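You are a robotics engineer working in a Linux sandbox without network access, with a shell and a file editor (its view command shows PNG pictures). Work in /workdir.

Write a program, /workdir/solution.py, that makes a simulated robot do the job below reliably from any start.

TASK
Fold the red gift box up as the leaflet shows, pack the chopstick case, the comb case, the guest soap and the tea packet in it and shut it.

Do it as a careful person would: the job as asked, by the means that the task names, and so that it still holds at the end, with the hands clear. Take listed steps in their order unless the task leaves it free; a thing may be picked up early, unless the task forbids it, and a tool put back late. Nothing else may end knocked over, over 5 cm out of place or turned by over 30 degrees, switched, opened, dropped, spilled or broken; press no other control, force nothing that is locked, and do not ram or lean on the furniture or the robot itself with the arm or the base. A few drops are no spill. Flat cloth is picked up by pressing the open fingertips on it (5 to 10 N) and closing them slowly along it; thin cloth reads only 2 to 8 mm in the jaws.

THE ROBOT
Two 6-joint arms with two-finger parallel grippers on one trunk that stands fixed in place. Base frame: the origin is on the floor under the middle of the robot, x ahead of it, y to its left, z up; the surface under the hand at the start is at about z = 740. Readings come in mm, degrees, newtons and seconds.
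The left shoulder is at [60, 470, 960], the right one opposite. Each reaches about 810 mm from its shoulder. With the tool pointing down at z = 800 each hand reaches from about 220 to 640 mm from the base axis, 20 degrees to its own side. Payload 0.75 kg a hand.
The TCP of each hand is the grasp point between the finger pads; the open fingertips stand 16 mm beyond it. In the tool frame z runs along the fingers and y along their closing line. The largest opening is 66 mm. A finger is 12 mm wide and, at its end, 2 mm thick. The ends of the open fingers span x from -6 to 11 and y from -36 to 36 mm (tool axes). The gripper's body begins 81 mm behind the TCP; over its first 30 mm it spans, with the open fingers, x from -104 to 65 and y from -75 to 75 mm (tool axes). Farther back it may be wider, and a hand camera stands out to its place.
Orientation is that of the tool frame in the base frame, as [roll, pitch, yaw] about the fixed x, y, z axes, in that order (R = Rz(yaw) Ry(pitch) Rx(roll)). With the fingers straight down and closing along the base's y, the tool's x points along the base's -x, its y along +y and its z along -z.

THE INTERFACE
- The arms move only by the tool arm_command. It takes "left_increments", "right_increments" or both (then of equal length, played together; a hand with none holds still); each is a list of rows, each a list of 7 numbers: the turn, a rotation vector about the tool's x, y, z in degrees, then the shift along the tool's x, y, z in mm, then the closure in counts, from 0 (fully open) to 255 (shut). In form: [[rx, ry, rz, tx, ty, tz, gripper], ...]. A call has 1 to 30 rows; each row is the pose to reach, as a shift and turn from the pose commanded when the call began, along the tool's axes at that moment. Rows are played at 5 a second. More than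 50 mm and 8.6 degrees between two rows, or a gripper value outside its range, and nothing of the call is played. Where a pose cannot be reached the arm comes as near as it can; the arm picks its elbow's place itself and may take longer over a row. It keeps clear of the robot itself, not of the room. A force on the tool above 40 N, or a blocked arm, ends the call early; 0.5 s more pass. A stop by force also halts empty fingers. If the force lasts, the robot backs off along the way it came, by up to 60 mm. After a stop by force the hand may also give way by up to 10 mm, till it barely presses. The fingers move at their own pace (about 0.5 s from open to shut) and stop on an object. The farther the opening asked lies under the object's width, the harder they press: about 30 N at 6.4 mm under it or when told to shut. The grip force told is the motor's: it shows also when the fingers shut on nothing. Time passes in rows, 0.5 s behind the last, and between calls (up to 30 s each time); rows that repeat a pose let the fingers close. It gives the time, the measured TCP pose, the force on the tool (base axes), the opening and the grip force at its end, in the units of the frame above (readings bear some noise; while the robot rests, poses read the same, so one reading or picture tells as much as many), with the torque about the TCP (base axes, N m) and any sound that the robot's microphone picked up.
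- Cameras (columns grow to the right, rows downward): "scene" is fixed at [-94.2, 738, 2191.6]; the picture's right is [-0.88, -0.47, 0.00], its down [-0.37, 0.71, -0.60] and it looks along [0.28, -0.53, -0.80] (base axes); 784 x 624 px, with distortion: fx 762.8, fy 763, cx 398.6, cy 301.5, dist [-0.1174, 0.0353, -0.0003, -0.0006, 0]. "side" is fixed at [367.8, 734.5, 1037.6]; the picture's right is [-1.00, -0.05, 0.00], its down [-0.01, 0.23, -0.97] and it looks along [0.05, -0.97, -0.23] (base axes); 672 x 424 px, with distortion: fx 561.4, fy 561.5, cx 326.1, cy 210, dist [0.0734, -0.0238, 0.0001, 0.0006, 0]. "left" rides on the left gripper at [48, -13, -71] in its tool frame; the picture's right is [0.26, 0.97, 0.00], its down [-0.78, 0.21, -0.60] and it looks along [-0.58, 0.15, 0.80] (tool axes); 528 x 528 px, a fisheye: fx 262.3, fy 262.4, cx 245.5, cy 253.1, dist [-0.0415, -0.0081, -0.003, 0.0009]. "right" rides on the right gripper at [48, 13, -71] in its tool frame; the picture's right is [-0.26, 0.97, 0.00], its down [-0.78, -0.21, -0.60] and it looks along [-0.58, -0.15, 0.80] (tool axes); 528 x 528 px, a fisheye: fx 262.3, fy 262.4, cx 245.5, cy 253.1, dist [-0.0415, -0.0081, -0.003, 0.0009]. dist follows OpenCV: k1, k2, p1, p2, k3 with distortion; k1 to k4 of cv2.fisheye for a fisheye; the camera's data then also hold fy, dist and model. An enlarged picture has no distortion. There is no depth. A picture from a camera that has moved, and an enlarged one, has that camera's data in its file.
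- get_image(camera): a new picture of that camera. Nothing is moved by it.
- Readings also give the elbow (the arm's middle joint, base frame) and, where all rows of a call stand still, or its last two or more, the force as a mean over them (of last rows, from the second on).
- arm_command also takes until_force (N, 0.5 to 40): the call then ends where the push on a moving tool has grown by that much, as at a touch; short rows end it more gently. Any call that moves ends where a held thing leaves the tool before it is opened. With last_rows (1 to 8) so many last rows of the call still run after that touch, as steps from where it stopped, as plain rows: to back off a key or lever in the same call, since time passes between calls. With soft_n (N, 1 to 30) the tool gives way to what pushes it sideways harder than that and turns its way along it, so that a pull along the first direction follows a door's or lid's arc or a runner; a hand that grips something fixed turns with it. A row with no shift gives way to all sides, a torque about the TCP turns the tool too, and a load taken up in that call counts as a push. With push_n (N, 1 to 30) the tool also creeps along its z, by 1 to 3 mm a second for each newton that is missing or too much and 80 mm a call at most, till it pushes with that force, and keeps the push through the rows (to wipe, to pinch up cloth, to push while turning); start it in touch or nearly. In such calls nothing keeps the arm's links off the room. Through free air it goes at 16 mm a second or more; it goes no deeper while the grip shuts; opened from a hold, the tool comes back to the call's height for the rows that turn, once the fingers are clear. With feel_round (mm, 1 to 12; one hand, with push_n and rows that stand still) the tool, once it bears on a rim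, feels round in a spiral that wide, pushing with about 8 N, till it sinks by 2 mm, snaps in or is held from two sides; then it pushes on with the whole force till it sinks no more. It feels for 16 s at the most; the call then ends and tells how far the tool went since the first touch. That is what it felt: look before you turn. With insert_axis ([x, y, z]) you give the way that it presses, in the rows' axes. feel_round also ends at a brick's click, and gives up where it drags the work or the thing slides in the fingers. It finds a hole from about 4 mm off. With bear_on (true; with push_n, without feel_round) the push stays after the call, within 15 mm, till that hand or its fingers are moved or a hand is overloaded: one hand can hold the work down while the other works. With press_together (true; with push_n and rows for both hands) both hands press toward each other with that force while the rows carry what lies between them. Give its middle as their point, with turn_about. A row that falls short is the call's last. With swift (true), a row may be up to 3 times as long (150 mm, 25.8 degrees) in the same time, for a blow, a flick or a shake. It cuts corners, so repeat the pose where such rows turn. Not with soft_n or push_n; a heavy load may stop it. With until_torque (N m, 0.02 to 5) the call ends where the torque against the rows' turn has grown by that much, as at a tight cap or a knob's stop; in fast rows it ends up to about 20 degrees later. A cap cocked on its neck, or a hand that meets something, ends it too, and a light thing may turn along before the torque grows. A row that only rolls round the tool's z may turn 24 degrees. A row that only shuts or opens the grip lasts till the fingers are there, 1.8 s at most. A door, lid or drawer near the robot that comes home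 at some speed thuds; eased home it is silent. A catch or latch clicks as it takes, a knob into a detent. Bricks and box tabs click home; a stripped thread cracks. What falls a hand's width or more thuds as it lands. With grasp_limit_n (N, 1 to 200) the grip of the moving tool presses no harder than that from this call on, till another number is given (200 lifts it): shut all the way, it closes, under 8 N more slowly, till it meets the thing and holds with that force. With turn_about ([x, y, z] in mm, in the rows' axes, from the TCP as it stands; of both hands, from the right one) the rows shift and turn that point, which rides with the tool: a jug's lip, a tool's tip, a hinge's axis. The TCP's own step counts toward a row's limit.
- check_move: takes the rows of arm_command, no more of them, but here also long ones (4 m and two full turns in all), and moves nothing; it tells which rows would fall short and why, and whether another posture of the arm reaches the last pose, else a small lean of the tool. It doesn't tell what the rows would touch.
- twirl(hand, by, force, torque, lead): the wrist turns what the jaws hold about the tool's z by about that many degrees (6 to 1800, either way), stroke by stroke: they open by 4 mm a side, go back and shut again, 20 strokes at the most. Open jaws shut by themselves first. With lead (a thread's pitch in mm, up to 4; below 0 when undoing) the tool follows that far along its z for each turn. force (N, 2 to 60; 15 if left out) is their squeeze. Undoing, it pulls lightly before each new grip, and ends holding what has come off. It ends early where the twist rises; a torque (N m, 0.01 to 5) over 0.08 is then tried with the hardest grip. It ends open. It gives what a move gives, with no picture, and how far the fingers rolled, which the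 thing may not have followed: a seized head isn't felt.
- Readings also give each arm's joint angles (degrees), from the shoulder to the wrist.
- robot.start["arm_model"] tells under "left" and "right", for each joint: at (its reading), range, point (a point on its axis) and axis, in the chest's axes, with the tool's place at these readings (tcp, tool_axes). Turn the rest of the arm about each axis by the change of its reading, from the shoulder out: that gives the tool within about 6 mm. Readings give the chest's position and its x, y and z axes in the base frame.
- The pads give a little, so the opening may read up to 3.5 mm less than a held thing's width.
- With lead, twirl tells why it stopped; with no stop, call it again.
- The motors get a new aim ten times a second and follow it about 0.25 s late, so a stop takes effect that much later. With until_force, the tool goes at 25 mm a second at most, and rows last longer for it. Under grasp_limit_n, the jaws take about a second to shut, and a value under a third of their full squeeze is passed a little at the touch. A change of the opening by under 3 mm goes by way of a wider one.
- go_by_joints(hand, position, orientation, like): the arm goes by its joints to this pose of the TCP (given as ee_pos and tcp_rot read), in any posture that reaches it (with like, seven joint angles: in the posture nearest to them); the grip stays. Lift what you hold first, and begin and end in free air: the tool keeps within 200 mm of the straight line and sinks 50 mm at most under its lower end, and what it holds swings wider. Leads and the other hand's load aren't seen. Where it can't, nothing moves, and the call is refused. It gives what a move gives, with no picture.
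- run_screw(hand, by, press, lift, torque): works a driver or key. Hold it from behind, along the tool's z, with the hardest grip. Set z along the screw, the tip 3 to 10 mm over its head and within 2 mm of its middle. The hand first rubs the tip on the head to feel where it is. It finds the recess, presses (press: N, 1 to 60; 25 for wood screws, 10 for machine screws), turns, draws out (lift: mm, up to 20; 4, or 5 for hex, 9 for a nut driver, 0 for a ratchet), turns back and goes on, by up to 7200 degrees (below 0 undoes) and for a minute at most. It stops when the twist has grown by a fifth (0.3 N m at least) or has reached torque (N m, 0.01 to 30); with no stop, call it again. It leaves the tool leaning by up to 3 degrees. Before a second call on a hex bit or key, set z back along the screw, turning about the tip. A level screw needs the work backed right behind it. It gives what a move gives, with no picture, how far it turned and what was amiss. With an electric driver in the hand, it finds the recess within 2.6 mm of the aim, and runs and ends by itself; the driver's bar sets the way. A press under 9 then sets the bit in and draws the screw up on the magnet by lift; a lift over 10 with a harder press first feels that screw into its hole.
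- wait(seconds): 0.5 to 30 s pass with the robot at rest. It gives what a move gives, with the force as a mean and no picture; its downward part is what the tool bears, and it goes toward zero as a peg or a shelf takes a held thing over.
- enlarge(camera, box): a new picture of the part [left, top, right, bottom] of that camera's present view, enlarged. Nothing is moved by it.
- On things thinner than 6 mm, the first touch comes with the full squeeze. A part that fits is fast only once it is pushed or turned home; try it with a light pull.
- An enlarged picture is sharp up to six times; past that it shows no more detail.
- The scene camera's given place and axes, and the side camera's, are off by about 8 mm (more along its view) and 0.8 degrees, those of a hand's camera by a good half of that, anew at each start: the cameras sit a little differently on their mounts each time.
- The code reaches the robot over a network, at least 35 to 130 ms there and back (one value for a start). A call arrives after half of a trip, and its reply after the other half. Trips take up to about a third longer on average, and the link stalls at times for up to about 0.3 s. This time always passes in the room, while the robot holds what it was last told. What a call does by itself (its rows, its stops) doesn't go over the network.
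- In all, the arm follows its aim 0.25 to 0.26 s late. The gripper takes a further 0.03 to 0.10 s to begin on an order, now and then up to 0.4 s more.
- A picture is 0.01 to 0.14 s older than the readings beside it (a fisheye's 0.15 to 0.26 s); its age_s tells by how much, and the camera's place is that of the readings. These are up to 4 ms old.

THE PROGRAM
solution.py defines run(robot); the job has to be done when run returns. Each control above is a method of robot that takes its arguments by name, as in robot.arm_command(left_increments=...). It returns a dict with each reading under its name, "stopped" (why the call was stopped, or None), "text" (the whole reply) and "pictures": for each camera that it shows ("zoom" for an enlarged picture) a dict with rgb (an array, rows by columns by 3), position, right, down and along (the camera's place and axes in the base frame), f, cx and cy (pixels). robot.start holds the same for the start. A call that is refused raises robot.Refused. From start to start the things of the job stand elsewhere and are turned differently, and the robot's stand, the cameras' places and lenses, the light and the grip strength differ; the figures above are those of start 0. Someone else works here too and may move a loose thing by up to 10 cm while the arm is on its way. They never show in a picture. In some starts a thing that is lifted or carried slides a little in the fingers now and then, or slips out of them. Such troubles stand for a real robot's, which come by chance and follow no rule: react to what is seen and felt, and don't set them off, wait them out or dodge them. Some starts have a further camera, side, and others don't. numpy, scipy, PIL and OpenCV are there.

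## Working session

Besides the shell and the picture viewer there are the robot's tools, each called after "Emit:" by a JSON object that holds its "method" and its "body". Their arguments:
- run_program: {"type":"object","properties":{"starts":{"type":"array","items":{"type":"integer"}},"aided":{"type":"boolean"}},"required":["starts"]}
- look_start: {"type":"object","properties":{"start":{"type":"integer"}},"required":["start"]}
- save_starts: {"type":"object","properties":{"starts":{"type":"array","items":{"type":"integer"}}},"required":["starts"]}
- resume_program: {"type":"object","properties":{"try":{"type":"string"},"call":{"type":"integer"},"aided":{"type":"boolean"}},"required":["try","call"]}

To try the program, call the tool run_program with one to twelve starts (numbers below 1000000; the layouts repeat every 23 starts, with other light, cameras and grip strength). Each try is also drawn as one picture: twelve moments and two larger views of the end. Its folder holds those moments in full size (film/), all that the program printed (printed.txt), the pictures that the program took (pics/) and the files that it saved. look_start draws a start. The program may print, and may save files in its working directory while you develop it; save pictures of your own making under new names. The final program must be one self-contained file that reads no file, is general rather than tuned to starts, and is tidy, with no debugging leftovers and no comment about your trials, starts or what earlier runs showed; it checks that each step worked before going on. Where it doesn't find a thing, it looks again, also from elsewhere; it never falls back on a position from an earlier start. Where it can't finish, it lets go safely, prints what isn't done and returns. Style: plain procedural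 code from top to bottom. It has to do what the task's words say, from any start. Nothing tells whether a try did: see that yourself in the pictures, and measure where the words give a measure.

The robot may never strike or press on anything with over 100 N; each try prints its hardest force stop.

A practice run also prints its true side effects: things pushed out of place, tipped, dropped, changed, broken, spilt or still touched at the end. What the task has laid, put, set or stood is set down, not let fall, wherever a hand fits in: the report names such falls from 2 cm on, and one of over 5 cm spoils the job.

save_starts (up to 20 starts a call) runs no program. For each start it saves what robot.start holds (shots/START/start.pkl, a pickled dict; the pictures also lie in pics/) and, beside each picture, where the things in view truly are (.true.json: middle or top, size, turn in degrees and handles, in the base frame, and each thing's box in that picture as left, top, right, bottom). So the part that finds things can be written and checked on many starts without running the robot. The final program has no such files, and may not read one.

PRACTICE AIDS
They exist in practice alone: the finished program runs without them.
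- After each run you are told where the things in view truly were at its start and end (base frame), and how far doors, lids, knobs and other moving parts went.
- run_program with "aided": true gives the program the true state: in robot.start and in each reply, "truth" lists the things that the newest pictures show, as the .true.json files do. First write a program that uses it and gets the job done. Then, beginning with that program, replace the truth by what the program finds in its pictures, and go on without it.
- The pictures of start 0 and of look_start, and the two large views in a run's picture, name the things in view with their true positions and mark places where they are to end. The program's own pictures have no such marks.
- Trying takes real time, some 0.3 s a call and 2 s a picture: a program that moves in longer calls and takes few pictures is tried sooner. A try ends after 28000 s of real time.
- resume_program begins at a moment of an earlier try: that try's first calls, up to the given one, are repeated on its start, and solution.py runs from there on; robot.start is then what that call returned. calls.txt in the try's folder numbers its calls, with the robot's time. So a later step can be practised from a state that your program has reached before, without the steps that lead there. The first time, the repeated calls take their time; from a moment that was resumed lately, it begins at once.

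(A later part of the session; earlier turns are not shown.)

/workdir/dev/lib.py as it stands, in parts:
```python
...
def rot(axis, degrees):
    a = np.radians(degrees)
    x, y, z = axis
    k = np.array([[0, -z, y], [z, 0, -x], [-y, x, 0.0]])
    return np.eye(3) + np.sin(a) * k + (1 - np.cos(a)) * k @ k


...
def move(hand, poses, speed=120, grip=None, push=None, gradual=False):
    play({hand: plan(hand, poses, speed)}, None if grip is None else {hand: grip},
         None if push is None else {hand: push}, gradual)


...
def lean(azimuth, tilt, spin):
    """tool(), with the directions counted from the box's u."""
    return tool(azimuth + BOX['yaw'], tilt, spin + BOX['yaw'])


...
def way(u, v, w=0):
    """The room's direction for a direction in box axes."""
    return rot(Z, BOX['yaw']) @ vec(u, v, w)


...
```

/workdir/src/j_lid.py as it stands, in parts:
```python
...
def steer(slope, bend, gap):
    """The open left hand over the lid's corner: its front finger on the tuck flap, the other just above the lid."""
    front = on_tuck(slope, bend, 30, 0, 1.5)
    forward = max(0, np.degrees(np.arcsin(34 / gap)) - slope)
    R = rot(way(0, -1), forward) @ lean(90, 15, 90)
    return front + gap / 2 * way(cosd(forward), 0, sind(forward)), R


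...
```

```bash
cd /workdir && cat src/h_fold.py dev/devtools.py build.py dry.py dev/geo.py
```

```text
# ---------------------------------------------------------------- folding the tray

def flap_pose(hand, x, z, tilt, gap, spin=0, u=-8):
    """The hand leaned outward, its outer fingertip x inside the side's crease and z over the table."""
    s = SIDE[hand]
    return at(u, s * (100.5 - x), z) + gap / 2 * way(0, -s * cosd(tilt), sind(tilt)), lean(90 * s, tilt, spin)


def trace(hand, steps, speed, spin=0, u=-8, force=None):
    """Lead the outer fingertip through the steps (x, z, tilt, gap)."""
    for x, z, tilt, gap in steps:
        move(hand, [flap_pose(hand, x, z, tilt, gap, spin, u)], speed, counts(gap),
             None if force is None else force * way(0, -SIDE[hand]), gradual=True)
        repf('%d %d' % (x, z), hand)  #dev


def round_knee(angle, radius, tilt, gap):
    """The step that has the fingertip on the inner wall while that swings about the slightly raised outer wall's end."""
    return -56.5 - radius * cosd(angle) - sind(angle), 9 + radius * sind(angle) - 1.5 * cosd(angle), tilt, gap


def lift_flap(hand):
    """Stroke the side flap's edge off the table, hook under it and bend the inner wall up."""
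    swing(hand, [flap_pose(hand, -150, 70, 3, 66)], OPEN)
    for tilt, reach, force in ((3, -115.3, 8), (28, -113.3, 4)):
        level = 1.3 * (tilt > 3)
        move(hand, [flap_pose(hand, -127, 8 + level, tilt, 66, 0, -2)])
        trace(hand, [(-125, level - 2, tilt, 66)], 30, u=-2)
        trace(hand, [(reach, level - 1.5, tilt, 66)], 15, force=force)
        if tilt == 3:
            trace(hand, [(reach, 6, tilt, 66)], 15)
            trace(hand, [(-126, 6, tilt, 66)], 30, force=0)
    for step, force in (((-113, 8, 24, 66), 3), ((-112, 18, 16, 66), 3), ((-109, 30, 9, 66), 2), ((-102, 36, 8, 66), 0)):
        flap(hand, 8, step[1])  #dev
        trace(hand, [step], 30, force=force)
    flap(hand, 8, 60)  #dev
    trace(hand, [round_knee(50, 50, 8, 50), round_knee(70, 47, 8, 36)], 30)


def take_handle():
    """Pinch the right inner wall upright, to tip the blank by it."""
    flap('right', 2, 80)  #dev
    trace('right', [round_knee(90, 40, 2, 24), (-63.5, 21, 0, 10)], 40, u=0)
    return at(0, -160, 21), lean(-90, 0, 0)


def crease_walls():
    """Pin the front and then the back wall and tip the rest of the blank, so that each keeps a slope."""
    p0, R0 = take_handle()
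    for name, end, before, most, pin in (('front', -1, 20, 50, (-102, 25, lean(92, 30, -90))),
                                         ('back', 1, 29, 74, (104, 70, lean(92, 33, 5)))):
        mark('crease ' + name)  #dev
        R1, crease = rot(way(0, -end), before) @ R0, at(56 * end, 0, CARD / 2)

        def tip_through(first, last):
            turns = [rot(way(0, end), angle) for angle in np.linspace(first, last, 6)[1:]]
            move('right', [(crease + Q @ (p0 - crease), Q @ R1) for Q in turns], 50)
            rep('tip %d' % last, 'right', name, 'right outer', 'right top', 'right inner')  #dev

        set_grip('right', counts(10))
        move('right', [(p0, R1)], 60)
        set_grip('right', SHUT)
        let_go('left')
        press({'left': pin}, 14)
        free = 0.535 * (most - 8.5)
        tip_through(0, most)
        rest(2)
        tip_through(most, free)
        let_go('left', height=30)
        move('left', [(aim('left')[0] + way(0, 130, 90), None)])
        tip_through(free, 0)
        BOX[name] = free
        if end < 0:
            press({'left': (0, 60, lean(92, 30, -30))}, 14)
    hold_left_flap()
    set_grip('right', counts(30))
    move('right', [(p0 + way(-15, -25, 30), None), (p0 + way(-30, -30, 75), None)], 60)
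    flap('right', 2, 47)  #dev


def hold_left_flap():
    move('left', [(at(0, 158, 70), lean(88, 40, -90))], grip=OPEN)
    press({'left': (0, 158, lean(88, 40, -90))}, 22, OPEN)


def raise_back_wall():
    """Take the lid's side between the open jaws and swing it far over, so that the back wall stays upright."""
    def fork(angle, off=-12, skew=25, dip=2, r=112):
        return on_wall(1, angle, r, -84, off), rot(way(0, -1), angle) @ lean(skew - 90, 90 - dip, skew + 180)

    p, R = fork(BOX['back'], -13, 15, 7)
    move('right', [(at(-10, -200, 120), lean(-90, 15, -70)), (at(110, -200, 120), lean(-80, 50, -150)),
                   (p + way(0, -70, 40), R), (p + way(0, -70, 0), R)], grip=OPEN)
    move('right', [(p, R)], 60)
    set_grip('right', 160)
    move('right', [fork(45, skew=20), fork(62), fork(80), fork(98), fork(115, skew=28, dip=0),
                   fork(135, -12, 30, -5, 118), fork(151, -12, 32, -12, 122)], 60)
    rep('over', 'right', 'back', 'lid')  #dev
    rest(30)
    move('right', [fork(130, skew=30, dip=-3), fork(105, dip=0), fork(82, 0)], 60)
    BOX['back'] = 84
    withdraw('right', 85, grip=80)


def raise_front_wall():
    """Hook one finger under the front wall's edge and fold it far over, so that it stays upright."""
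    def hook(angle, depth, gap):
        R = lean(180, 16, 90)
        p = on_wall(-1, angle, 56.6, -30, 0.75) + depth * R[:, 2] if angle < 70 \
            else on_wall(-1, angle, 56.6 - depth, -30, 0.75)
        return p + gap / 2 * way(cosd(16), 0, sind(16)), R

    p, R = hook(BOX['front'], 18, 66)
    swing('right', [(at(-60, -230, 150), lean(-90, 10, 0)), (p + way(-5, 0) - 60 * R[:, 2], R)], OPEN)
    move('right', [(p + way(-5, 0), R)], 50)
    move('right', [(p, R)], 20)
    move('right', [hook(30, 16, 66), hook(45, 13, 66), hook(70, 10, 66), hook(90, 10, 66)], 40)
    set_grip('right', 60)
    move('right', [hook(angle, 10, 50) for angle in (110, 130, 150)], 40)
    rep('over', 'right', 'front')  #dev
    rest(30)
    move('right', [hook(angle, 10, 50) for angle in (125, 100, 72)], 60)
    BOX['front'] = 85
    move('right', [(aim('right')[0] + 60 * Z, None)])


def hold_inside():
    """Press on the floor with the right hand, whose flank then keeps the front wall from tipping in."""
    R = lean(-90, 0, 180)
    swing('right', [(at(-25, -70, 110), R)], 60)
    move('right', [(at(-25, -70, 25), R)])
    press({'right': (-34, -70, R)}, 20, 60)


def fold_ear(hand, wall):
    """Push the ear far round with the shut fingertips; each step is (angle, height, distance, azimuth, tilt, spin)."""
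    s, end, name = SIDE[hand], 1 if wall == 'back' else -1, '%s %s ear' % (hand, wall)
    mark(name)  #dev
    if name == 'right back ear':
        steps = ((0, 36, 14, 76, 50, 0), (15, 36, 6, 80, 50, 0), (40, 36, 6, 85, 48, 0), (80, 36, 6, 90, 42, 0),
                 (110, 36, 6, 94, 41, 0), (135, 36, 6, 98, 41, 0), (150, 36, 5, 100, 42, 0))
    elif wall == 'back':
        steps = ((0, 25, 14, 76, 52, 0), (15, 24, 6, 80, 52, 0), (40, 22, 6, 85, 51, 0), (80, 16, 6, 90, 48, 0),
                 (110, 14, 6, 96, 48, 0), (135, 14, 6, 99, 48, 0), (150, 14, 5, 100, 48, 0))
    else:
        steps = ((0, 20, 14, 165, 24, 0), (15, 20, 6, 160, 22, -5), (40, 18, 6, 145, 19, -40),
                 (80, 16, 6, 120, 18, -100), (110, 14, 6, 90, 21, -150), (135, 14, 6, 75, 24, -170),
                 (150, 14, 5, 65, 24, -175))

    def poses(steps, more=0):
        return [(on_panel(name, end * (56 + height), s * 138.5, -off - more, angle),
                 lean(s * azimuth, tilt, s * spin)) for angle, height, off, azimuth, tilt, spin in steps]

    p, R = poses(steps)[0]
    swing(hand, [(p + 70 * Z, R)], SHUT)
    move(hand, [(p, R)], 80)
    if 'DRY' in globals():  #dev
        for st in steps[1:]: globals()['steps'](hand, name, [(st[0], poses([st])[0])], 50)  #dev
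    move(hand, poses(steps[-1:] if 'DRY' in globals() else steps[1:]), 50)
    rep('over', hand, name, wall)  #dev
    rest(10)
    BOX[name] = 88
    move(hand, poses(steps[-2:2:-1], 3), 80)
    move(hand, [(aim(hand)[0] + way(0, 15 * s) - 70 * aim(hand)[1][:, 2], None)])
    rep('out', hand, name, wall)  #dev


def right_the_back_wall():
    R = lean(90, 50, 0)
    move('left', [(at(40, 185, 115), R), (on_wall(1, 68, 120, 170, 17), R), (on_wall(1, 68, 120, 124, 17), R)])
    move('left', [(on_wall(1, angle, 120, 124, 17), R) for angle in (80, 91, 78)], 50)
    move('left', [(on_wall(1, 78, 120, 175, 14), R)])
    swing('left', [(at(-20, 200, 110), lean(110, 25, 0))])


def right_the_front_wall():
    R = lean(160, 22, -30)
    swing('left', [(on_wall(-1, 66, 45, 82, 10) + 60 * Z, R)])
    move('left', [(on_wall(-1, 66, 45, 82, 10), R)])
    move('left', [(on_wall(-1, angle, 45, 82, off), R) for angle, off in ((80, 6), (90, 5), (72, 8))], 50)
    move('left', [(aim('left')[0] + 70 * Z, R)])


def leave_flap(hand):
    flap(hand, 2, 40)  #dev
    trace(hand, [round_knee(95, 44, 8, 36), round_knee(60, 44, 8, 50), (-120, 34, 8, 66)], 60)


def bend_knee(hand):
    """Bend both creases of the wall's top well, and lift the outer wall so that a finger fits under it."""
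    def clamp(outer, inner, r=38):
        return flap_pose(hand, -58 * cosd(outer) - r * cosd(inner), 58 * sind(outer) + r * sind(inner) + 2,
                         90 - inner, 0, 180)

    move(hand, [(aim(hand)[0] + 60 * Z, None)])
    swing(hand, [flap_pose(hand, -124, 95, 10, 66, 180)], OPEN)
    trace(hand, [(-124, 10, 10, 66), (-112, 13, 10, 66), (-102, 26, 10, 66)], 60, 180)
    flap(hand, 8, 80)  #dev
    trace(hand, [round_knee(50, 44, 10, 56), round_knee(70, 44, 10, 44), round_knee(90, 42, 12, 40),
                 round_knee(112, 42, 16, 40), (-31, 34, 25, 32), (-27, 26, 28, 24)], 45, 180)
    rest(3)
    trace(hand, [(-34, 38, 22, 32), round_knee(92, 34, 4, 20)], 50, 180)
    move(hand, [clamp(3, 88)], 30, SHUT, gradual=True)
    repf('shut', hand)  #dev
    move(hand, [clamp(15, 92), clamp(30, 98), clamp(52, 100), clamp(22, 98)], 40)
    set_grip(hand, OPEN)


def roll_side(hand):
    """Stand the outer wall up with one finger and roll the inner wall down with the other."""
    flap(hand, 18, 82); mark('under')  #dev
    trace(hand, [(-70, 12, 20, 66), (-55, 13, 22, 66)], 50, 180)
    for angle in (35, 50, 65, 78, 89):
        flap(hand, angle, 82); mark('outer')  #dev
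        trace(hand, [(-53 * cosd(angle) - sind(angle), 53 * sind(angle) - cosd(angle), 27, 66)], 40, 180)
    flap(hand, 90, 90, 80); mark('roll')  #dev
    STATE['clicks'] = 0
    trace(hand, [(-2, 50, 27, 50), (-1, 38, 24, 50), (-1, 27, 15, 42), (-1, 17, 5, 30), (-1, 10, 0, 24)], 20, 180)
    for gap in (5, 3.5, 5.5, 0):
        for z, force in ((19, 0), (10, 12)):
            move(hand, [flap_pose(hand, -2, z, 0, 6, 180)], 8, counts(gap), -force * Z, True)
            repf('%s %s clicks %d' % (gap, z, STATE['clicks']), hand)  #dev
        if STATE['clicks'] >= 2:
            set_grip(hand, SHUT)
            flap(hand, 90, 90, 90)  #dev
            return
        move(hand, [flap_pose(hand, -1, 10, 0, 16, 180)], 20, counts(16), np.zeros(3))
    if 'DRY' not in globals():  #dev
        raise Failed('the %s side wall did not click home' % hand)


def carry_box(hand, x, y, yaw):
    """Draw the box over the table by the side wall that the hand holds."""
    p, R = aim(hand)
    spot, Q = in_box(p), rot(Z, yaw - BOX['yaw'])
    BOX.update(x=x, y=y, yaw=yaw)
    move(hand, [(at(*spot), Q @ R)], 60)
    push(hand, -16 * Z)


# ---- dev only
import pickle, json, os
np.set_printoptions(precision=1, suppress=True, linewidth=200)
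class Counting:
    def __init__(s, robot): s.r=robot; s.n=0; s.start=robot.start; s.Refused=robot.Refused; s.truth={}; s.log=[]; s.eat(robot.start)
    def eat(s, r):
        for t in r.get('truth') or []:
            s.truth[t['name'].replace('red gift box ','').replace(' wall','').replace('lid wing','wing').replace(' flap','')]=dict(t,n=s.n)
    def __getattr__(s, k):
        f=getattr(s.r,k)
        def g(**kw):
            s.n+=1; r=f(**kw); s.eat(r)
            if 'left_force' in r:
                old=STATE['reply']; STATE['reply']=r
                with open('log.pkl','ab') as fh: pickle.dump((s.n,k,{h:dict(sent=ARM[h]['sent'],aim=ARM[h]['aim'],heading=ARM[h]['heading'],q=read_joints(h),F=r[h+'_force'],T=r[h+'_ft_torque'],gap=r[h+'_finger_gap']) for h in SIDE}),fh)
                STATE['reply']=old
            if r.get('stopped'): print('STOPPED', s.n, r['stopped'])
            for l in r['text'].split('\n'):
                if 'sound' in l or 'heard' in l or 'click' in l or 'short' in l: print('  TEXT', s.n, l)
            return r
        return g
def truth(label='', names=None):
    R=STATE['robot']; T=R.truth; b=T.get('red gift box')
    s=' '.join('%s=%.0f%s'%(n.replace('left ','L').replace('right ','R').replace(' ',''),t['now'],'' if t['n']>=R.n-1 else '?') for n,t in sorted(T.items()) if 'now' in t and (abs(t['now'])>1.5))
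    print('[%d %.0fs] %s |'%(R.n,STATE['reply']['clock'],label), b and (b['centre'],b['yaw']+90,b['tilt']), s)
def where(h):
    r=STATE['reply']; print('     ',h,'tip',in_box(tip(h)[0]),'aim',in_box(aim(h)[0]),'F',rot(Z,-BOX['yaw'])@r[h+'_force'],'gap',r[h+'_finger_gap'])
def checkpoint(name):
    R=STATE['robot']
    pickle.dump(dict(ARM=ARM,BOX=BOX,STATE={k:v for k,v in STATE.items() if k!='robot'},n=R.n,truth=R.truth),open('cp_%s.pkl'%name,'wb')); print('CHECKPOINT',name,R.n)
def restore(robot,path):
    d=pickle.load(open(path,'rb')); R=Counting(robot); begin(R); R.n=d['n']; R.truth=d['truth']
    [ARM[h].update(d['ARM'][h]) for h in SIDE]; BOX.update(d['BOX']); STATE.update(d['STATE']); STATE['robot']=R; STATE.setdefault('clicks',0); STATE.setdefault('carrying',False)
    STATE['fish']=dict(model='fisheye',f=262.3,fy=262.4,cx=255,cy=258,dist=[-0.0415,-0.0081,-0.003,0.0009])
def snap(label,cam='scene',half=260,centre=None):
    R=STATE['robot']; p=STATE['fixed'][cam]; c=at(30,0,40) if centre is None else centre
    q=project(p,c); w=half*p['f']/np.linalg.norm(c-p['pose'][1]); H,W=p['shape']; hh=w*H/W
    im=R.enlarge(camera=cam,box=[int(max(0,q[0]-w)),int(max(0,q[1]-hh)),int(min(W,q[0]+w)),int(min(H,q[1]+hh))])['pictures']['zoom']['rgb']
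    im=np.ascontiguousarray((255*(im/255.)**0.7).astype(np.uint8)[:,:,::-1]); cv2.putText(im,'%d %s'%(R.n,label),(8,30),0,1.0,(0,255,255),2)
    cv2.imwrite('snap_%04d.jpg'%R.n,im); truth(label)
def dev_begin(robot):
    begin(Counting(robot)); STATE['fish']={k:v for k,v in robot.start['pictures']['right'].items() if k!='rgb'}
    STATE['fixed']={c:dict({k:v for k,v in p.items() if k!='rgb'},pose=camera_pose(p),shape=p['rgb'].shape[:2]) for c,p in robot.start['pictures'].items() if c not in SIDE}
def snaph(label,hand,point,half=44):
    R=STATE['robot']; p=dict(STATE['fish']); q=project(p,point,hand_camera(hand,read_joints(hand))); q=np.clip(q,half,527-half)
    im=R.enlarge(camera=hand,box=[int(q[0]-half),int(q[1]-half),int(q[0]+half),int(q[1]+half)])['pictures']['zoom']['rgb']
    im=np.ascontiguousarray((255*(im/255.)**0.6).astype(np.uint8)[:,:,::-1]); cv2.putText(im,'%d %s'%(R.n,label),(8,30),0,1.0,(0,255,255),2)
    cv2.imwrite('snap_%04d.jpg'%R.n,im)
def ang(name): return STATE['robot'].truth.get(name,{}).get('now')
def look(*a,**k): sync_box()
def sync_box():
    T=STATE['robot'].truth; b=T['red gift box']; BOX.update(x=b['centre'][0],y=b['centre'][1],yaw=b['yaw']+90)
    for n in ('back','lid'):
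        if n in T and BOX.get('right inner')==90: BOX[n]=T[n]['now']
def mark(name): STATE['mark']=name
def bring(x,y,yaw):
    if "DRY" in globals(): slide_box(x,y,yaw); return
    for k in range(3):
        sync_box()
        if np.hypot(BOX['x']-x,BOX['y']-y)<8 and abs(BOX['yaw']-yaw)<3.5: break
        slide_box(x,y,yaw); print('   hands say %.0f %.0f %.1f'%(BOX['x'],BOX['y'],BOX['yaw']),end=' '); truth('slid')
    sync_box()
def boot(robot):
    if RESUME: restore(robot,RESUME)
    else:
        dev_begin(robot); sync_box()
        for h in SIDE: jump(h,*park_pose(h))
def rep(l,hand,*names):
    b=STATE['robot'].truth['red gift box']; r=STATE['reply']
    print('  [%d] %s'%(STATE['robot'].n,l),in_box(tip(hand)[0]),'F',rot(Z,-BOX['yaw'])@r[hand+'_force'],' '.join('%s=%s%s'%(n.replace('left ','L').replace('right ','R'),ang(n),'' if STATE['robot'].truth.get(n,{}).get('n',0)>=STATE['robot'].n else '?') for n in names),b['centre'],b['yaw']+90,b['tilt'],'gap',r[hand+'_finger_gap'])
def steps(hand,name,items,speed=60,names=(),**k):
    for a,pose in items:
        old=BOX.get(name,0); BOX[name]=a
        STATE['blend']=(name,old,a); mark('%s %s'%(name,a) if a>=old else '%s back %s'%(name,a))
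        move(hand,[pose],speed,**k); STATE['blend']=None; rep('%s %s'%(name,a),hand,name,*names)
def state(**k): BOX.update({n.replace('_',' '):v for n,v in k.items()})
def flap(hand,a,b,c=0): BOX.update({hand+' outer':a,hand+' top':b,hand+' inner':c})
def repf(l,hand): rep(l,hand,*[hand+' '+n for n in ('outer','top','inner')])
def phase(name):
    """checkpoint; True if the phase is to be run"""
    global SKIP
    if SKIP and name!=SKIP: return False
    if not SKIP and 'DRY' not in globals(): checkpoint(name)
    SKIP=None; mark(name); return True
def item_truth(n):
    t=STATE['robot'].truth[n]; return dict(x=t['centre'][0],y=t['centre'][1],yaw=t['yaw'])
import sys,glob
parts=[open(f).read() for f in sorted(glob.glob('/workdir/src/*.py'))]
if len(sys.argv)>1:
    parts.append(open('/workdir/dev/devtools.py').read())
    parts.append('RESUME=%r\n'%(sys.argv[2] if len(sys.argv)>2 else None))
    parts.append('SKIP=%r\n'%(sys.argv[2].split('cp_')[1][:-4] if len(sys.argv)>2 else None))
    parts.append(open(sys.argv[1]).read())
open('/workdir/solution.py','w').write(''.join(parts))
open('/workdir/dev/lib.py','w').write(''.join(l for f in sorted(glob.glob('/workdir/src/*.py')) for l in open(f) if not l.rstrip().endswith('#dev')))
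compile(''.join(parts),'solution.py','exec')
"""Dry run of solution.py against a kinematics-only stand-in: crashes, reach, clearances. usage: dry.py start [panels]"""
import sys,os,pickle,runpy,json,glob,numpy as np
from scipy.spatial.transform import Rotation as Rot
sys.path.insert(0,'/workdir/dev'); import geo,cv2
os.makedirs('/tmp/dry',exist_ok=True); os.chdir('/tmp/dry')
G=runpy.run_path('/workdir/solution.py'); G=G['run'].__globals__
start=int(sys.argv[1]) if len(sys.argv)>1 else 11
class Fake:
    class Refused(Exception): pass
    def __init__(s):
        s.start=pickle.load(open(f'/workdir/shots/{start}/start.pkl','rb')); s.t=0; s.last=dict(s.start)
        s.start['truth']=json.load(open(f'/workdir/shots/{start}/pics/000_scene.true.json'))['things']
    def reply(s,dt):
        s.t+=dt; r=dict(s.last,clock=s.t,text='',stopped=None,truth=[])
        for h,a in G['ARM'].items():
            q=a['aim']; p,R=G['chain'](h,q)[:2]; k=-G['SIDE'][h]
            r[h+'_ee_pos']=p.tolist(); r[h+'_tcp_rot']=Rot.from_matrix(R).as_euler('xyz',degrees=True).tolist()
            j=q*[k,1,1,k,1,k]; r[h+'_joint angles']=[j[0],j[1],0,*j[2:]]; r[h+'_finger_gap']=66*(1-a['grip']/255)
        return r
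    def arm_command(s,**k):
        for h in ('left','right'):
            rows=k.get(h+'_increments')
            if rows:
                n=len(rows); assert n<=30; a=np.vstack([np.zeros(7),rows])
                assert np.linalg.norm(np.diff(a[:,3:6],axis=0),axis=1).max()<50
        return s.reply(n*0.2+0.6)
    def wait(s,seconds): return s.reply(seconds)
    def go_by_joints(s,hand,position,orientation,like=None):
        G['ARM'][hand]['aim']=G['solve_joints'](hand,np.array(position),Rot.from_euler('xyz',orientation,degrees=True).as_matrix(),np.array([0,0,90,0,60,0]))
        return s.reply(2.4)
    def get_image(s,camera): s.t+=2; return dict(text='',pictures={camera:dict(s.start['pictures'][camera])})
    def enlarge(s,camera,box): s.t+=2; return dict(text='',pictures={'zoom':dict(s.start['pictures'][camera])})
f=Fake(); WORST={}; JR={}; SH=[]
play=G['play']
def hands_now(qs): return {h:(*G['tip_at'](h,qs[h]),66*(1-G['ARM'][h]['grip']/255)) for h in qs}
def checked(rows,grips=None,*a,**k):
    ARM=G['ARM']; m=G['STATE'].get('mark','')
    for h,g in (grips or {}).items(): ARM[h]['grip']=g
    last={h:ARM[h]['aim'] for h in ARM}
    N=max(len(r) for r in rows.values())
    for i in range(N):
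        if G['STATE'].get('blend'): n,a0,a1=G['STATE']['blend']; G['BOX'][n]=a0+(a1-a0)*(i+1)/N
        qs={h:(rows[h][min(i,len(rows[h])-1)] if h in rows else ARM[h]['aim']) for h in ARM}
        for key,d in geo.clear(G['BOX'],hands_now(qs),20).items():
            if key[0][1:] in ('fp','fm') and (key[1]=='table' or key[1] in G['PANELS']) and ('f' not in sys.argv[2:] or {'L':'left','R':'right'}[key[0][0]] not in rows): continue
            if key[1] in G['PANELS'] and d>5: continue
            w=WORST.setdefault(m,{}); w[key]=min(w.get(key,99),d)
        for h in rows:
            JR.setdefault(m,{}).setdefault(h,[]).append(np.r_[qs[h],np.abs(qs[h]-last[h]).max()])
        last=qs
    return play(rows,grips,*a,**k)
G['play']=checked
def snap(label,*a,**k):
    im=geo.draw(G['BOX'],hands_now({h:G['ARM'][h]['aim'] for h in G['ARM']}),views=((180,90),(-90,0),(180,0)),scale=0.7,size=(270,260)); cv2.putText(im,str(label),(5,18),0,.6,(0,0,0),1); SH.append(im)
for n in ('where','truth','snaph','checkpoint','print','rep','repf'): G[n]=lambda *a,**k:None
G['snap']=snap
G['take']=lambda c:None
sb=G['sync_box']; G['sync_box']=lambda *a: sb() if G['BOX']['x']==0 else None
G['calibrate']=G['touch_blank']=lambda h:(8,0)
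G['DRY']=True
try: G['run'](f); print('dry ok, time',round(f.t))
finally:
    for m in JR:
        print(m,' '.join('%s/%s:%.0f'%(a,b.replace(' ',''),d) for (a,b),d in WORST.get(m,{}).items()),end='')
        for h,q in JR[m].items():
            q=np.array(q); w=[t for t,c in (('SH %d'%q[:,1].max(),q[:,1].max()>60),('ELBOW %d'%q[:,2].min(),q[:,2].min()<40),('PITCH %d'%q[:,4].min(),q[:,4].min()<27),('PITCH %d'%q[:,4].max(),q[:,4].max()>118),('SPIN %d'%np.abs(q[:,5]).max(),np.abs(q[:,5]).max()>160),('ROLL %d'%np.abs(q[:,3]).max(),np.abs(q[:,3]).max()>150),('STEP %d'%q[:,6].max(),q[:,6].max()>13)) if c]
            if w: print('  !!',h,*w,end='')
        print()
    if SH:
        if len(SH)%2: SH.append(SH[0]*0)
        cv2.imwrite('/workdir/pics/g.png',np.vstack([np.hstack(SH[i:i+2]) for i in range(0,len(SH),2)]))
"""Clearances between grippers, panels and fixed things (MuJoCo used only as a distance engine)."""
import sys,numpy as np,mujoco,cv2
sys.path.insert(0,'/workdir/dev')
import lib
from scipy.spatial.transform import Rotation as Rot
from scipy.spatial import ConvexHull
def boxv(x0,x1,y0,y1,d0,d1): return [(x,y,-d) for x in (x0,x1) for y in (y0,y1) for d in (d0,d1)]
def finger(s):
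    sec=[(0,5,1.5),(46,21.5,22),(66,28,27),(88,22,27)]
    return [(a*w,s*y,-d) for d,w,t in sec for a in (-1,1) for y in (0,t)]
def pieces(h):
    s=lib.SIDE[h]
    return {'fp':finger(1),'fm':finger(-1),'rail':boxv(-23,17,-76,76,88,118),'wrist':boxv(-33,27,-36,36,118,235),
      'fish':boxv(15,62,-13*s-13,-13*s+13,85,112),'dummy':boxv(-113,-65,-23,23,115,158),'strut':boxv(-70,-20,-12,12,125,160)}
def hull(pts): return np.array(pts,float)
G={}
for h in lib.SIDE:
    for n,v in pieces(h).items(): G[h[0].upper()+n]=hull(v)
    G[h[0].upper()+'fore']=hull([(x,y,z) for x in (0,300) for y in (-24,24) for z in (-24,24)])
for n,p in lib.PANELS.items(): G[n]=hull([(u,v,w) for u,v in p[3] for w in (-.75,.75)])
FIX={'table':(215,900,-800,800,700,740),'plate':(-200,183,-604,604,790,832),'post1':(314,336,284,306,740,820),'post2':(404,426,284,306,740,820),'board':(525,560,220,400,740,885)}
for n,(a,b,c,d,e,f) in FIX.items(): G[n]=hull([(x,y,z) for x in (a,b) for y in (c,d) for z in (e,f)])
G['leaflet']=hull([(x,y,z) for y in (-290,200) for x,z in ((655,740),(670,740),(770,1060),(785,1060))])
names=list(G)
xml='<mujoco><asset>'+''.join('<mesh name="m%d" vertex="%s"/>'%(i,' '.join('%g'%x for x in G[n].ravel()/1000)) for i,n in enumerate(names))+'</asset><worldbody>'+''.join('<body mocap="true"><geom type="mesh" mesh="m%d"/></body>'%i for i in range(len(names)))+'</worldbody></mujoco>'
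M=mujoco.MjModel.from_xml_string(xml); D=mujoco.MjData(M); POSE={n:(np.eye(3),np.zeros(3)) for n in names}
def put(n,R,t):
    i=names.index(n); POSE[n]=(R,t); D.mocap_pos[i]=t/1000; D.mocap_quat[i]=np.roll(Rot.from_matrix(R).as_quat(),1)
def pose(box,hands):
    Q,c=box.get('tip',(np.eye(3),np.zeros(3)))
    for n,(R,t) in lib.frames(box).items(): put(n,Q@R,c+Q@(t-c))
    for h,(p,R,gap) in hands.items():
        k=h[0].upper()
        for n in pieces(h): put(k+n,R,p+R@np.array([0,{'fp':gap/2,'fm':-gap/2}.get(n,0),0]))
        q=lib.solve_joints(h,p-R@lib.TIP,R,lib.vec(0,0,90,0,60,0))
        if q is None: put(k+'fore',np.eye(3),lib.vec(0,0,3000)); continue
        pts=lib.chain(h,q)[2]; a=lib.unit(pts[4]-pts[2]); b=lib.unit(np.cross(lib.Z,a)); put(k+'fore',np.stack([a,b,np.cross(a,b)],1),pts[2])
    mujoco.mj_kinematics(M,D)
def clear(box,hands,limit=25,panels=True):
    pose(box,hands); out={}
    own={h:[n for n in names if n[0]==h[0].upper()] for h in hands}
    pairs=[(a,b) for h in hands for a in own[h] for b in list(FIX)+['leaflet']+(list(lib.PANELS) if panels else [])]
    if len(hands)==2: pairs+=[(a,b) for a in own['left'] for b in own['right']]
    for a,b in pairs:
        i,j=names.index(a),names.index(b)
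        if np.linalg.norm(D.geom_xpos[i]-D.geom_xpos[j])>M.geom_rbound[i]+M.geom_rbound[j]+limit/1000: continue
        d=mujoco.mj_geomDistance(M,D,i,j,limit/1000,None)*1000
        if d<limit-1e-6 and d!=0: out[a,b]=d
    return out
def draw(box,hands,views=((0,90),(90,0),(180,0)),scale=1.1,size=(500,420),centre=None):
    pose(box,hands); ims=[]; c=np.array([box['x']+20,box['y'],830]) if centre is None else centre
    for az,el in views:
        a,e=np.radians([az,el]); f=-np.array([np.cos(a)*np.cos(e),np.sin(a)*np.cos(e),np.sin(e)]); r=np.array([-np.sin(a),np.cos(a),0]); u=np.cross(r,f)
        im=np.full((size[1],size[0],3),245,np.uint8); items=[]
        for n in names:
            if n[0] in 'LR' and {'L':'left','R':'right'}[n[0]] not in hands: continue
            R,t=POSE[n]; P=G[n]@R.T+t-c; items.append((-1e9*(n=='table')-(P@f).mean(),n,np.stack([P@r,-P@u],1)*scale+np.array(size)/2))
        for _,n,P in sorted(items,key=lambda x:x[0]):
            H=cv2.convexHull(np.int32(P*8)); col=(60,60,220) if n in lib.PANELS else (200,120,40) if n[0]=='L' else (60,160,60) if n[0]=='R' else (170,170,170)
            o=im.copy(); cv2.fillConvexPoly(o,H,col,cv2.LINE_AA,3); im=cv2.addWeighted(o,.35,im,.65,0); cv2.polylines(im,[H],True,tuple(x//2 for x in col),1,cv2.LINE_AA,3)
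        ims.append(im)
    return np.hstack(ims)
```

```bash
cd /workdir; ls runs | tail -8; ls runs/052_start9; cat sheet.py; cat dev/best.py
```

```text
046_start9
047_start17
047_start9
048_start9
049_start9
050_start9
051_start9
052_start9
calls.txt
cp_close.pkl
cp_leftwing.pkl
cp_pack.pkl
cp_rightwing.pkl
cp_tuck.pkl
film
film.png
log.pkl
pics
printed.txt
snap_0359.jpg
snap_0376.jpg
snap_0388.jpg
snap_0407.jpg
solution.py
import sys,glob,cv2,numpy as np
run=sys.argv[1]; cols=int(sys.argv[2]) if len(sys.argv)>2 else 4; a=int(sys.argv[3]) if len(sys.argv)>3 else 0; b=int(sys.argv[4]) if len(sys.argv)>4 else 999
d=sorted(glob.glob('/workdir/runs/*'+run+'*'))[-1]
fs=sorted(glob.glob(d+'/snap_*.jpg'))[a:b]; w=min(784,1600//cols); h=int(w*0.78)
ims=[cv2.resize(cv2.imread(f),(w,h),interpolation=cv2.INTER_AREA) for f in fs]
while len(ims)%cols: ims.append(np.zeros((h,w,3),np.uint8))
cv2.imwrite('/workdir/pics/v.png',np.vstack([np.hstack(ims[i:i+cols]) for i in range(0,len(ims),cols)])); print(d,len(fs))
"""Best tool orientations along waypoints (clearance + joints), by dynamic programming."""
from lib import *
import lib,geo,itertools
from multiprocessing import Pool
np.set_printoptions(precision=0,suppress=True,linewidth=200)
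def score(box,hand,p,R,gap,other,touch,detail=False,half=None):
    if half is not None: p=p-gap/2*R[:,1]*np.sign(R[:,1]@half)
    q=solve_joints(hand,p-R@TIP,R,vec(0,0,90,0,60,0))
    if q is None or np.any(q<LIMITS[:,0]+8) or np.any(q>LIMITS[:,1]-8): return (-99,{},q) if detail else -99
    s={'pitch':(q[4]-12)*1.2 if abs(q[3])<130 else -5,'elbow':(q[2]-25)*0.9,'shoulder':(68-q[1])*2}
    if 'normal' in box: s['flank']=(-R[:,2]@box['normal']+0.45)*30
    if min(s.values())<0 and not detail: return min(s.values())
    hands={hand:(p,R,gap)}; hands.update(other or {})
    for (a,b),d in geo.clear(box,hands,20).items():
        k=hand[0].upper()
        if a[0]!=k and b[0]!=k: continue
        if a[1:] in ('fp','fm'):
            if b in touch: continue
            if b=='table': d+=15
            elif b in PANELS: d=3*d+6
        elif b=='table': d+=4
        s[a+'/'+b]=d
    v=min(20,*s.values())
    return (v,{k:round(x) for k,x in s.items() if x<20},q) if detail else v
def _f(a): return score(*a[:-1],half=a[-1])
def best(hand,ways,other=None,azs=range(-180,180,20),tilts=(10,20,30,40,50,60,70),spins=range(-180,180,30),cost=0.04,half=None):
    """ways: (box changes, tip, gap, touch)"""
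    grid=list(itertools.product(azs,tilts,spins)); Rs=np.array([lean(*g) for g in grid]); S=[]; boxes=[]; box=dict(BOX)
    with Pool(2) as P:
        for ch,p,gap,touch in ways:
            box=dict(box,**ch); boxes.append(box); S.append(np.array(P.map(_f,[(box,hand,p,R,gap,other,touch,half) for R in Rs],200)))
    D=np.degrees(np.arccos(np.clip((np.einsum('aij,bij->ab',Rs,Rs)-1)/2,-1,1))); T=cost*D+0.004*D**2
    c=np.exp(-S[0]/6)*20; back=[]
    for s in S[1:]:
        m=c[:,None]+T; back.append(m.argmin(0)); c=m.min(0)+np.exp(-s/6)*20
    i=c.argmin(); path=[i]
    for b in back[::-1]: i=b[i]; path.append(i)
    for i,box,(ch,p,gap,touch) in zip(path[::-1],boxes,ways):
        v,d,q=score(box,hand,p,Rs[i],gap,other,touch,True,half); print({k:v for k,v in ch.items() if k!='normal'},in_box(p),grid[i],round(v),d,q)
def on_wall(e,a,r,v,off):
    c,s=np.cos(np.radians(a)),np.sin(np.radians(a))
    return at(e*(56+r*c+off*s),v,CARD/2+r*s-off*c)
```

View /workdir/runs/052_start9/snap_0407.jpg

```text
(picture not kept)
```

```bash
cd /workdir && tail -30 runs/052_start9/printed.txt; python3 build.py dev/y1.py /workdir/runs/052_start9/cp_close.pkl && python3 dry.py 9 f 2>&1 | tail -20
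```

```text
  [356] down [-13.3   1.2  24.4] F [-4.5 10.   3.6]  [342.0, -41.0, 741.0] 4.0 0 gap 25.5
[359 715s] packed | ([342.0, -41.0, 741.0], 4.0, 0) back=85? front=85? Lbackear=90? Lfrontear=90 Linner=90 Louter=90 Ltop=90 Rbackear=90? Rfrontear=90 Rinner=92 Router=90 Rtop=89
CHECKPOINT tuck 359
  [367] tuck 25 [ 62.3  70.9 191.6] F [ 6.9 -4.5 -7.1] tuck=22.4 lid=0.1 back=85.1? [342.0, -39.0, 741.0] 4.0 0 gap 0.8
  [368] tuck 50 [ 50.2  70.6 186.2] F [ 0.6 -0.7  2. ] tuck=46.5 lid=1.1 back=85.1? [342.0, -39.0, 741.0] 4.0 0 gap 0.8
  [369] tuck 75 [ 41.4  70.1 176.9] F [ 1.9 -1.2  3.3] tuck=70.9 lid=2.1 back=85.1? [342.0, -39.0, 742.0] 4.0 0 gap 0.8
  [370] tuck 100 [ 39.1  71.  164.3] F [-3.9  4.6  5.1] tuck=96.2 lid=2.2 back=85.1? [342.0, -39.0, 741.0] 4.0 0 gap 0.7
  [371] tuck 112 [ 40.6  71.  158.4] F [-6.   5.5  6.1] tuck=108.7 lid=1.8 back=85.1? [342.0, -39.0, 741.0] 4.0 0 gap 0.7
  [372] tuck 80 [ 43.3  71.2 173. ] F [ 4.1 -4.  -0.4] tuck=78.5 lid=0.5 back=85.1? [342.0, -39.0, 741.0] 4.0 0 gap 0.7
  [373] tuck 52 [ 48.2  71.2 184.6] F [-0.1 -1.3 -0.6] tuck=49.5 lid=1.5 back=85.1? [342.0, -39.0, 741.0] 4.0 0 gap 0.7
[376 743s] tuck | ([342.0, -39.0, 741.0], 4.0, 0) back=85 front=85 Lbackear=90? Lfrontear=90? Linner=90? Louter=90? Ltop=90? Rbackear=90 Rfrontear=90 Rinner=90 Router=90 Rtop=90 tuck=50?
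CHECKPOINT leftwing 376
  [379] left wing 15 [ 62.2 133.  111.5] F [ 9.8 -3.8 -7.5] Lwing=6.4 lid=1.4? back=85.0? [342.0, -39.0, 741.0] 4.0 0 gap 0.0
  [380] left wing 40 [ 48.4 128.2 112.8] F [ 9.  -3.7 -5.8] Lwing=17.8 lid=1.4? back=85.0? [342.0, -39.0, 741.0] 4.0 0 gap 0.0
  [381] left wing 80 [ 34.8 107.4 113.6] F [ 8.3 -3.3 -6.4] Lwing=60.3 lid=1.4? back=85.0? [341.0, -39.0, 741.0] 4.0 0 gap 0.0
  [382] left wing 110 [ 30.4  85.5 112.9] F [-3.   4.8  3.6] Lwing=111.0 lid=1.4? back=85.0? [341.0, -39.0, 741.0] 4.0 0 gap 0.0
  [383] left wing 135 [ 33.5  70.5 110.4] F [-4.2  6.3  3.1] Lwing=132.2 lid=0.2 back=85.0? [341.0, -39.0, 741.0] 4.0 0 gap 0.0
  [384] left wing 155 [ 44.2  59.2 110.3] F [-4.7  6.9  2.9] Lwing=149.7 lid=-3.1 back=85.0? [341.0, -39.0, 741.0] 4.0 0 gap 0.0
  [387] out [ 29.8 162.8 142.5] F [ 6.1 -5.  -5.3] Lwing=90.0 lid=-3.1? back=85.3 [342.0, -39.0, 741.0] 4.0 0 gap 0.0
[388 770s] wing | ([342.0, -39.0, 741.0], 4.0, 0) back=85 front=85 Lbackear=90? Lfrontear=90? Linner=90? Louter=90? Ltop=90 Lwing=90 lid=-3? Rbackear=90 Rfrontear=90 Rinner=90 Router=90 Rtop=90 tuck=50?
CHECKPOINT rightwing 388
  [398] right wing 15 [  66.  -131.7  110.7] F [ 9.2  0.9 -4.6] Rwing=3.7 lid=-1.4? back=85.3? [343.0, -41.0, 741.0] 4.0 0 gap 0.1
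  [399] right wing 40 [  51.4 -128.4  113.2] F [ 9.9  0.8 -6. ] Rwing=15.4 lid=-1.4? back=85.3? [343.0, -41.0, 741.0] 4.0 0 gap 0.1
  [400] right wing 80 [  36.5 -106.8  115.2] F [ 8.   0.6 -5.7] Rwing=70.8 lid=-1.4? back=85.3? [342.0, -41.0, 741.0] 4.0 0 gap 0.1
  [401] right wing 110 [ 31.8 -85.  115.7] F [ 7.9  2.4 -5.6] Rwing=115.5 lid=2.3 back=85.3? [342.0, -41.0, 741.0] 4.0 0 gap 0.1
  [402] right wing 135 [ 37.4 -68.1 114.9] F [-5.2 -4.3  2.6] Rwing=138.4 lid=-0.4 back=85.3? [342.0, -41.0, 741.0] 4.0 0 gap 0.1
  [403] right wing 155 [ 48.3 -58.1 113.7] F [-4.2 -4.   3.3] Rwing=154.6 lid=-3.1 back=85.3? [342.0, -41.0, 741.0] 4.0 0 gap 0.1
  [406] out [  32.2 -161.1  141. ] F [ 6.9  2.4 -6.1] Rwing=92.4 lid=-3.1? back=85.3 [343.0, -41.0, 741.0] 4.0 0 gap 0.1
[407 809s] wing | ([343.0, -41.0, 741.0], 4.0, 0) back=85 front=85 Lbackear=90 Lfrontear=90 Linner=89 Louter=90 Ltop=91 Lwing=90 lid=-3? Rbackear=90? Rfrontear=90? Rinner=90? Router=90? Rtop=91 Rwing=92 tuck=50?
CHECKPOINT close 407
close Lfish/leftwing:1
Traceback (most recent call last):
  File "/workdir/dry.py", line 61, in <module>
    try: G['run'](f); print('dry ok, time',round(f.t))
         ~~~~~~~~^^^
  File "/workdir/solution.py", line 1244, in run
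    BOX['tuck']=50; leave_wall('left'); stand_by('left'); stand_by('right'); take('scene'); look(); shut_lid(); snap('free'); stand_by('left'); stand_by('right')
                                                                                                    ~~~~~~~~^^
  File "/workdir/solution.py", line 1093, in shut_lid
    move('left', [(p + way(8, 0, 45), R), (p + way(5, 0, 10), R)])
    ~~~~^^^^^^^^^^^^^^^^^^^^^^^^^^^^^^^^^^^^^^^^^^^^^^^^^^^^^^^^^^
  File "/workdir/solution.py", line 284, in move
    play({hand: plan(hand, poses, speed)}, None if grip is None else {hand: grip},
                ~~~~^^^^^^^^^^^^^^^^^^^^
  File "/workdir/solution.py", line 202, in plan
    raise Failed('the %s hand cannot reach %s' % (hand, np.round(p1)))
<run_path>.Failed: the left hand cannot reach [440. -32. 974.]
```

```bash
cd /workdir && python3 - <<'E'
s=open('src/j_lid.py').read()
s=s.replace("R = rot(way(0, -1), forward) @ lean(90, 15, 90)\n    return front","R = rot(way(0, -1), forward) @ lean(90, np.interp(slope, (40, 90), (15, 42)), 90)\n    return front")
s=s.replace("move('left', [(p + way(8, 0, 45), R), (p + way(5, 0, 10), R)])","move('left', [(p + way(8, 20, 35), R), (p + way(5, 0, 10), R)])")
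open('src/j_lid.py','w').write(s)
E
python3 build.py dev/y1.py /workdir/runs/052_start9/cp_close.pkl && python3 dry.py 9 f 2>&1 | tail -30
```

```text
close Lfish/leftwing:1
steer 97 Lfp/tuck:-3
steer 91 Lfp/tuck:-3
steer 84 Lfp/tuck:-2
steer 72 Lfp/tuck:-2
steer 60 Lfp/tuck:-1
backstop 
Traceback (most recent call last):
  File "/workdir/dry.py", line 61, in <module>
    try: G['run'](f); print('dry ok, time',round(f.t))
         ~~~~~~~~^^^
  File "/workdir/solution.py", line 1244, in run
    BOX['tuck']=50; leave_wall('left'); stand_by('left'); stand_by('right'); take('scene'); look(); shut_lid(); snap('free'); stand_by('left'); stand_by('right')
                                                                                                    ~~~~~~~~^^
  File "/workdir/solution.py", line 1099, in shut_lid
    back_the_box()
    ~~~~~~~~~~~~^^
  File "/workdir/solution.py", line 1080, in back_the_box
    move('right', [(p + way(25, 0, 15), R)])
    ~~~~^^^^^^^^^^^^^^^^^^^^^^^^^^^^^^^^^^^^
  File "/workdir/solution.py", line 284, in move
    play({hand: plan(hand, poses, speed)}, None if grip is None else {hand: grip},
                ~~~~^^^^^^^^^^^^^^^^^^^^
  File "/workdir/solution.py", line 202, in plan
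    raise Failed('the %s hand cannot reach %s' % (hand, np.round(p1)))
<run_path>.Failed: the right hand cannot reach [430. -33. 788.]
```

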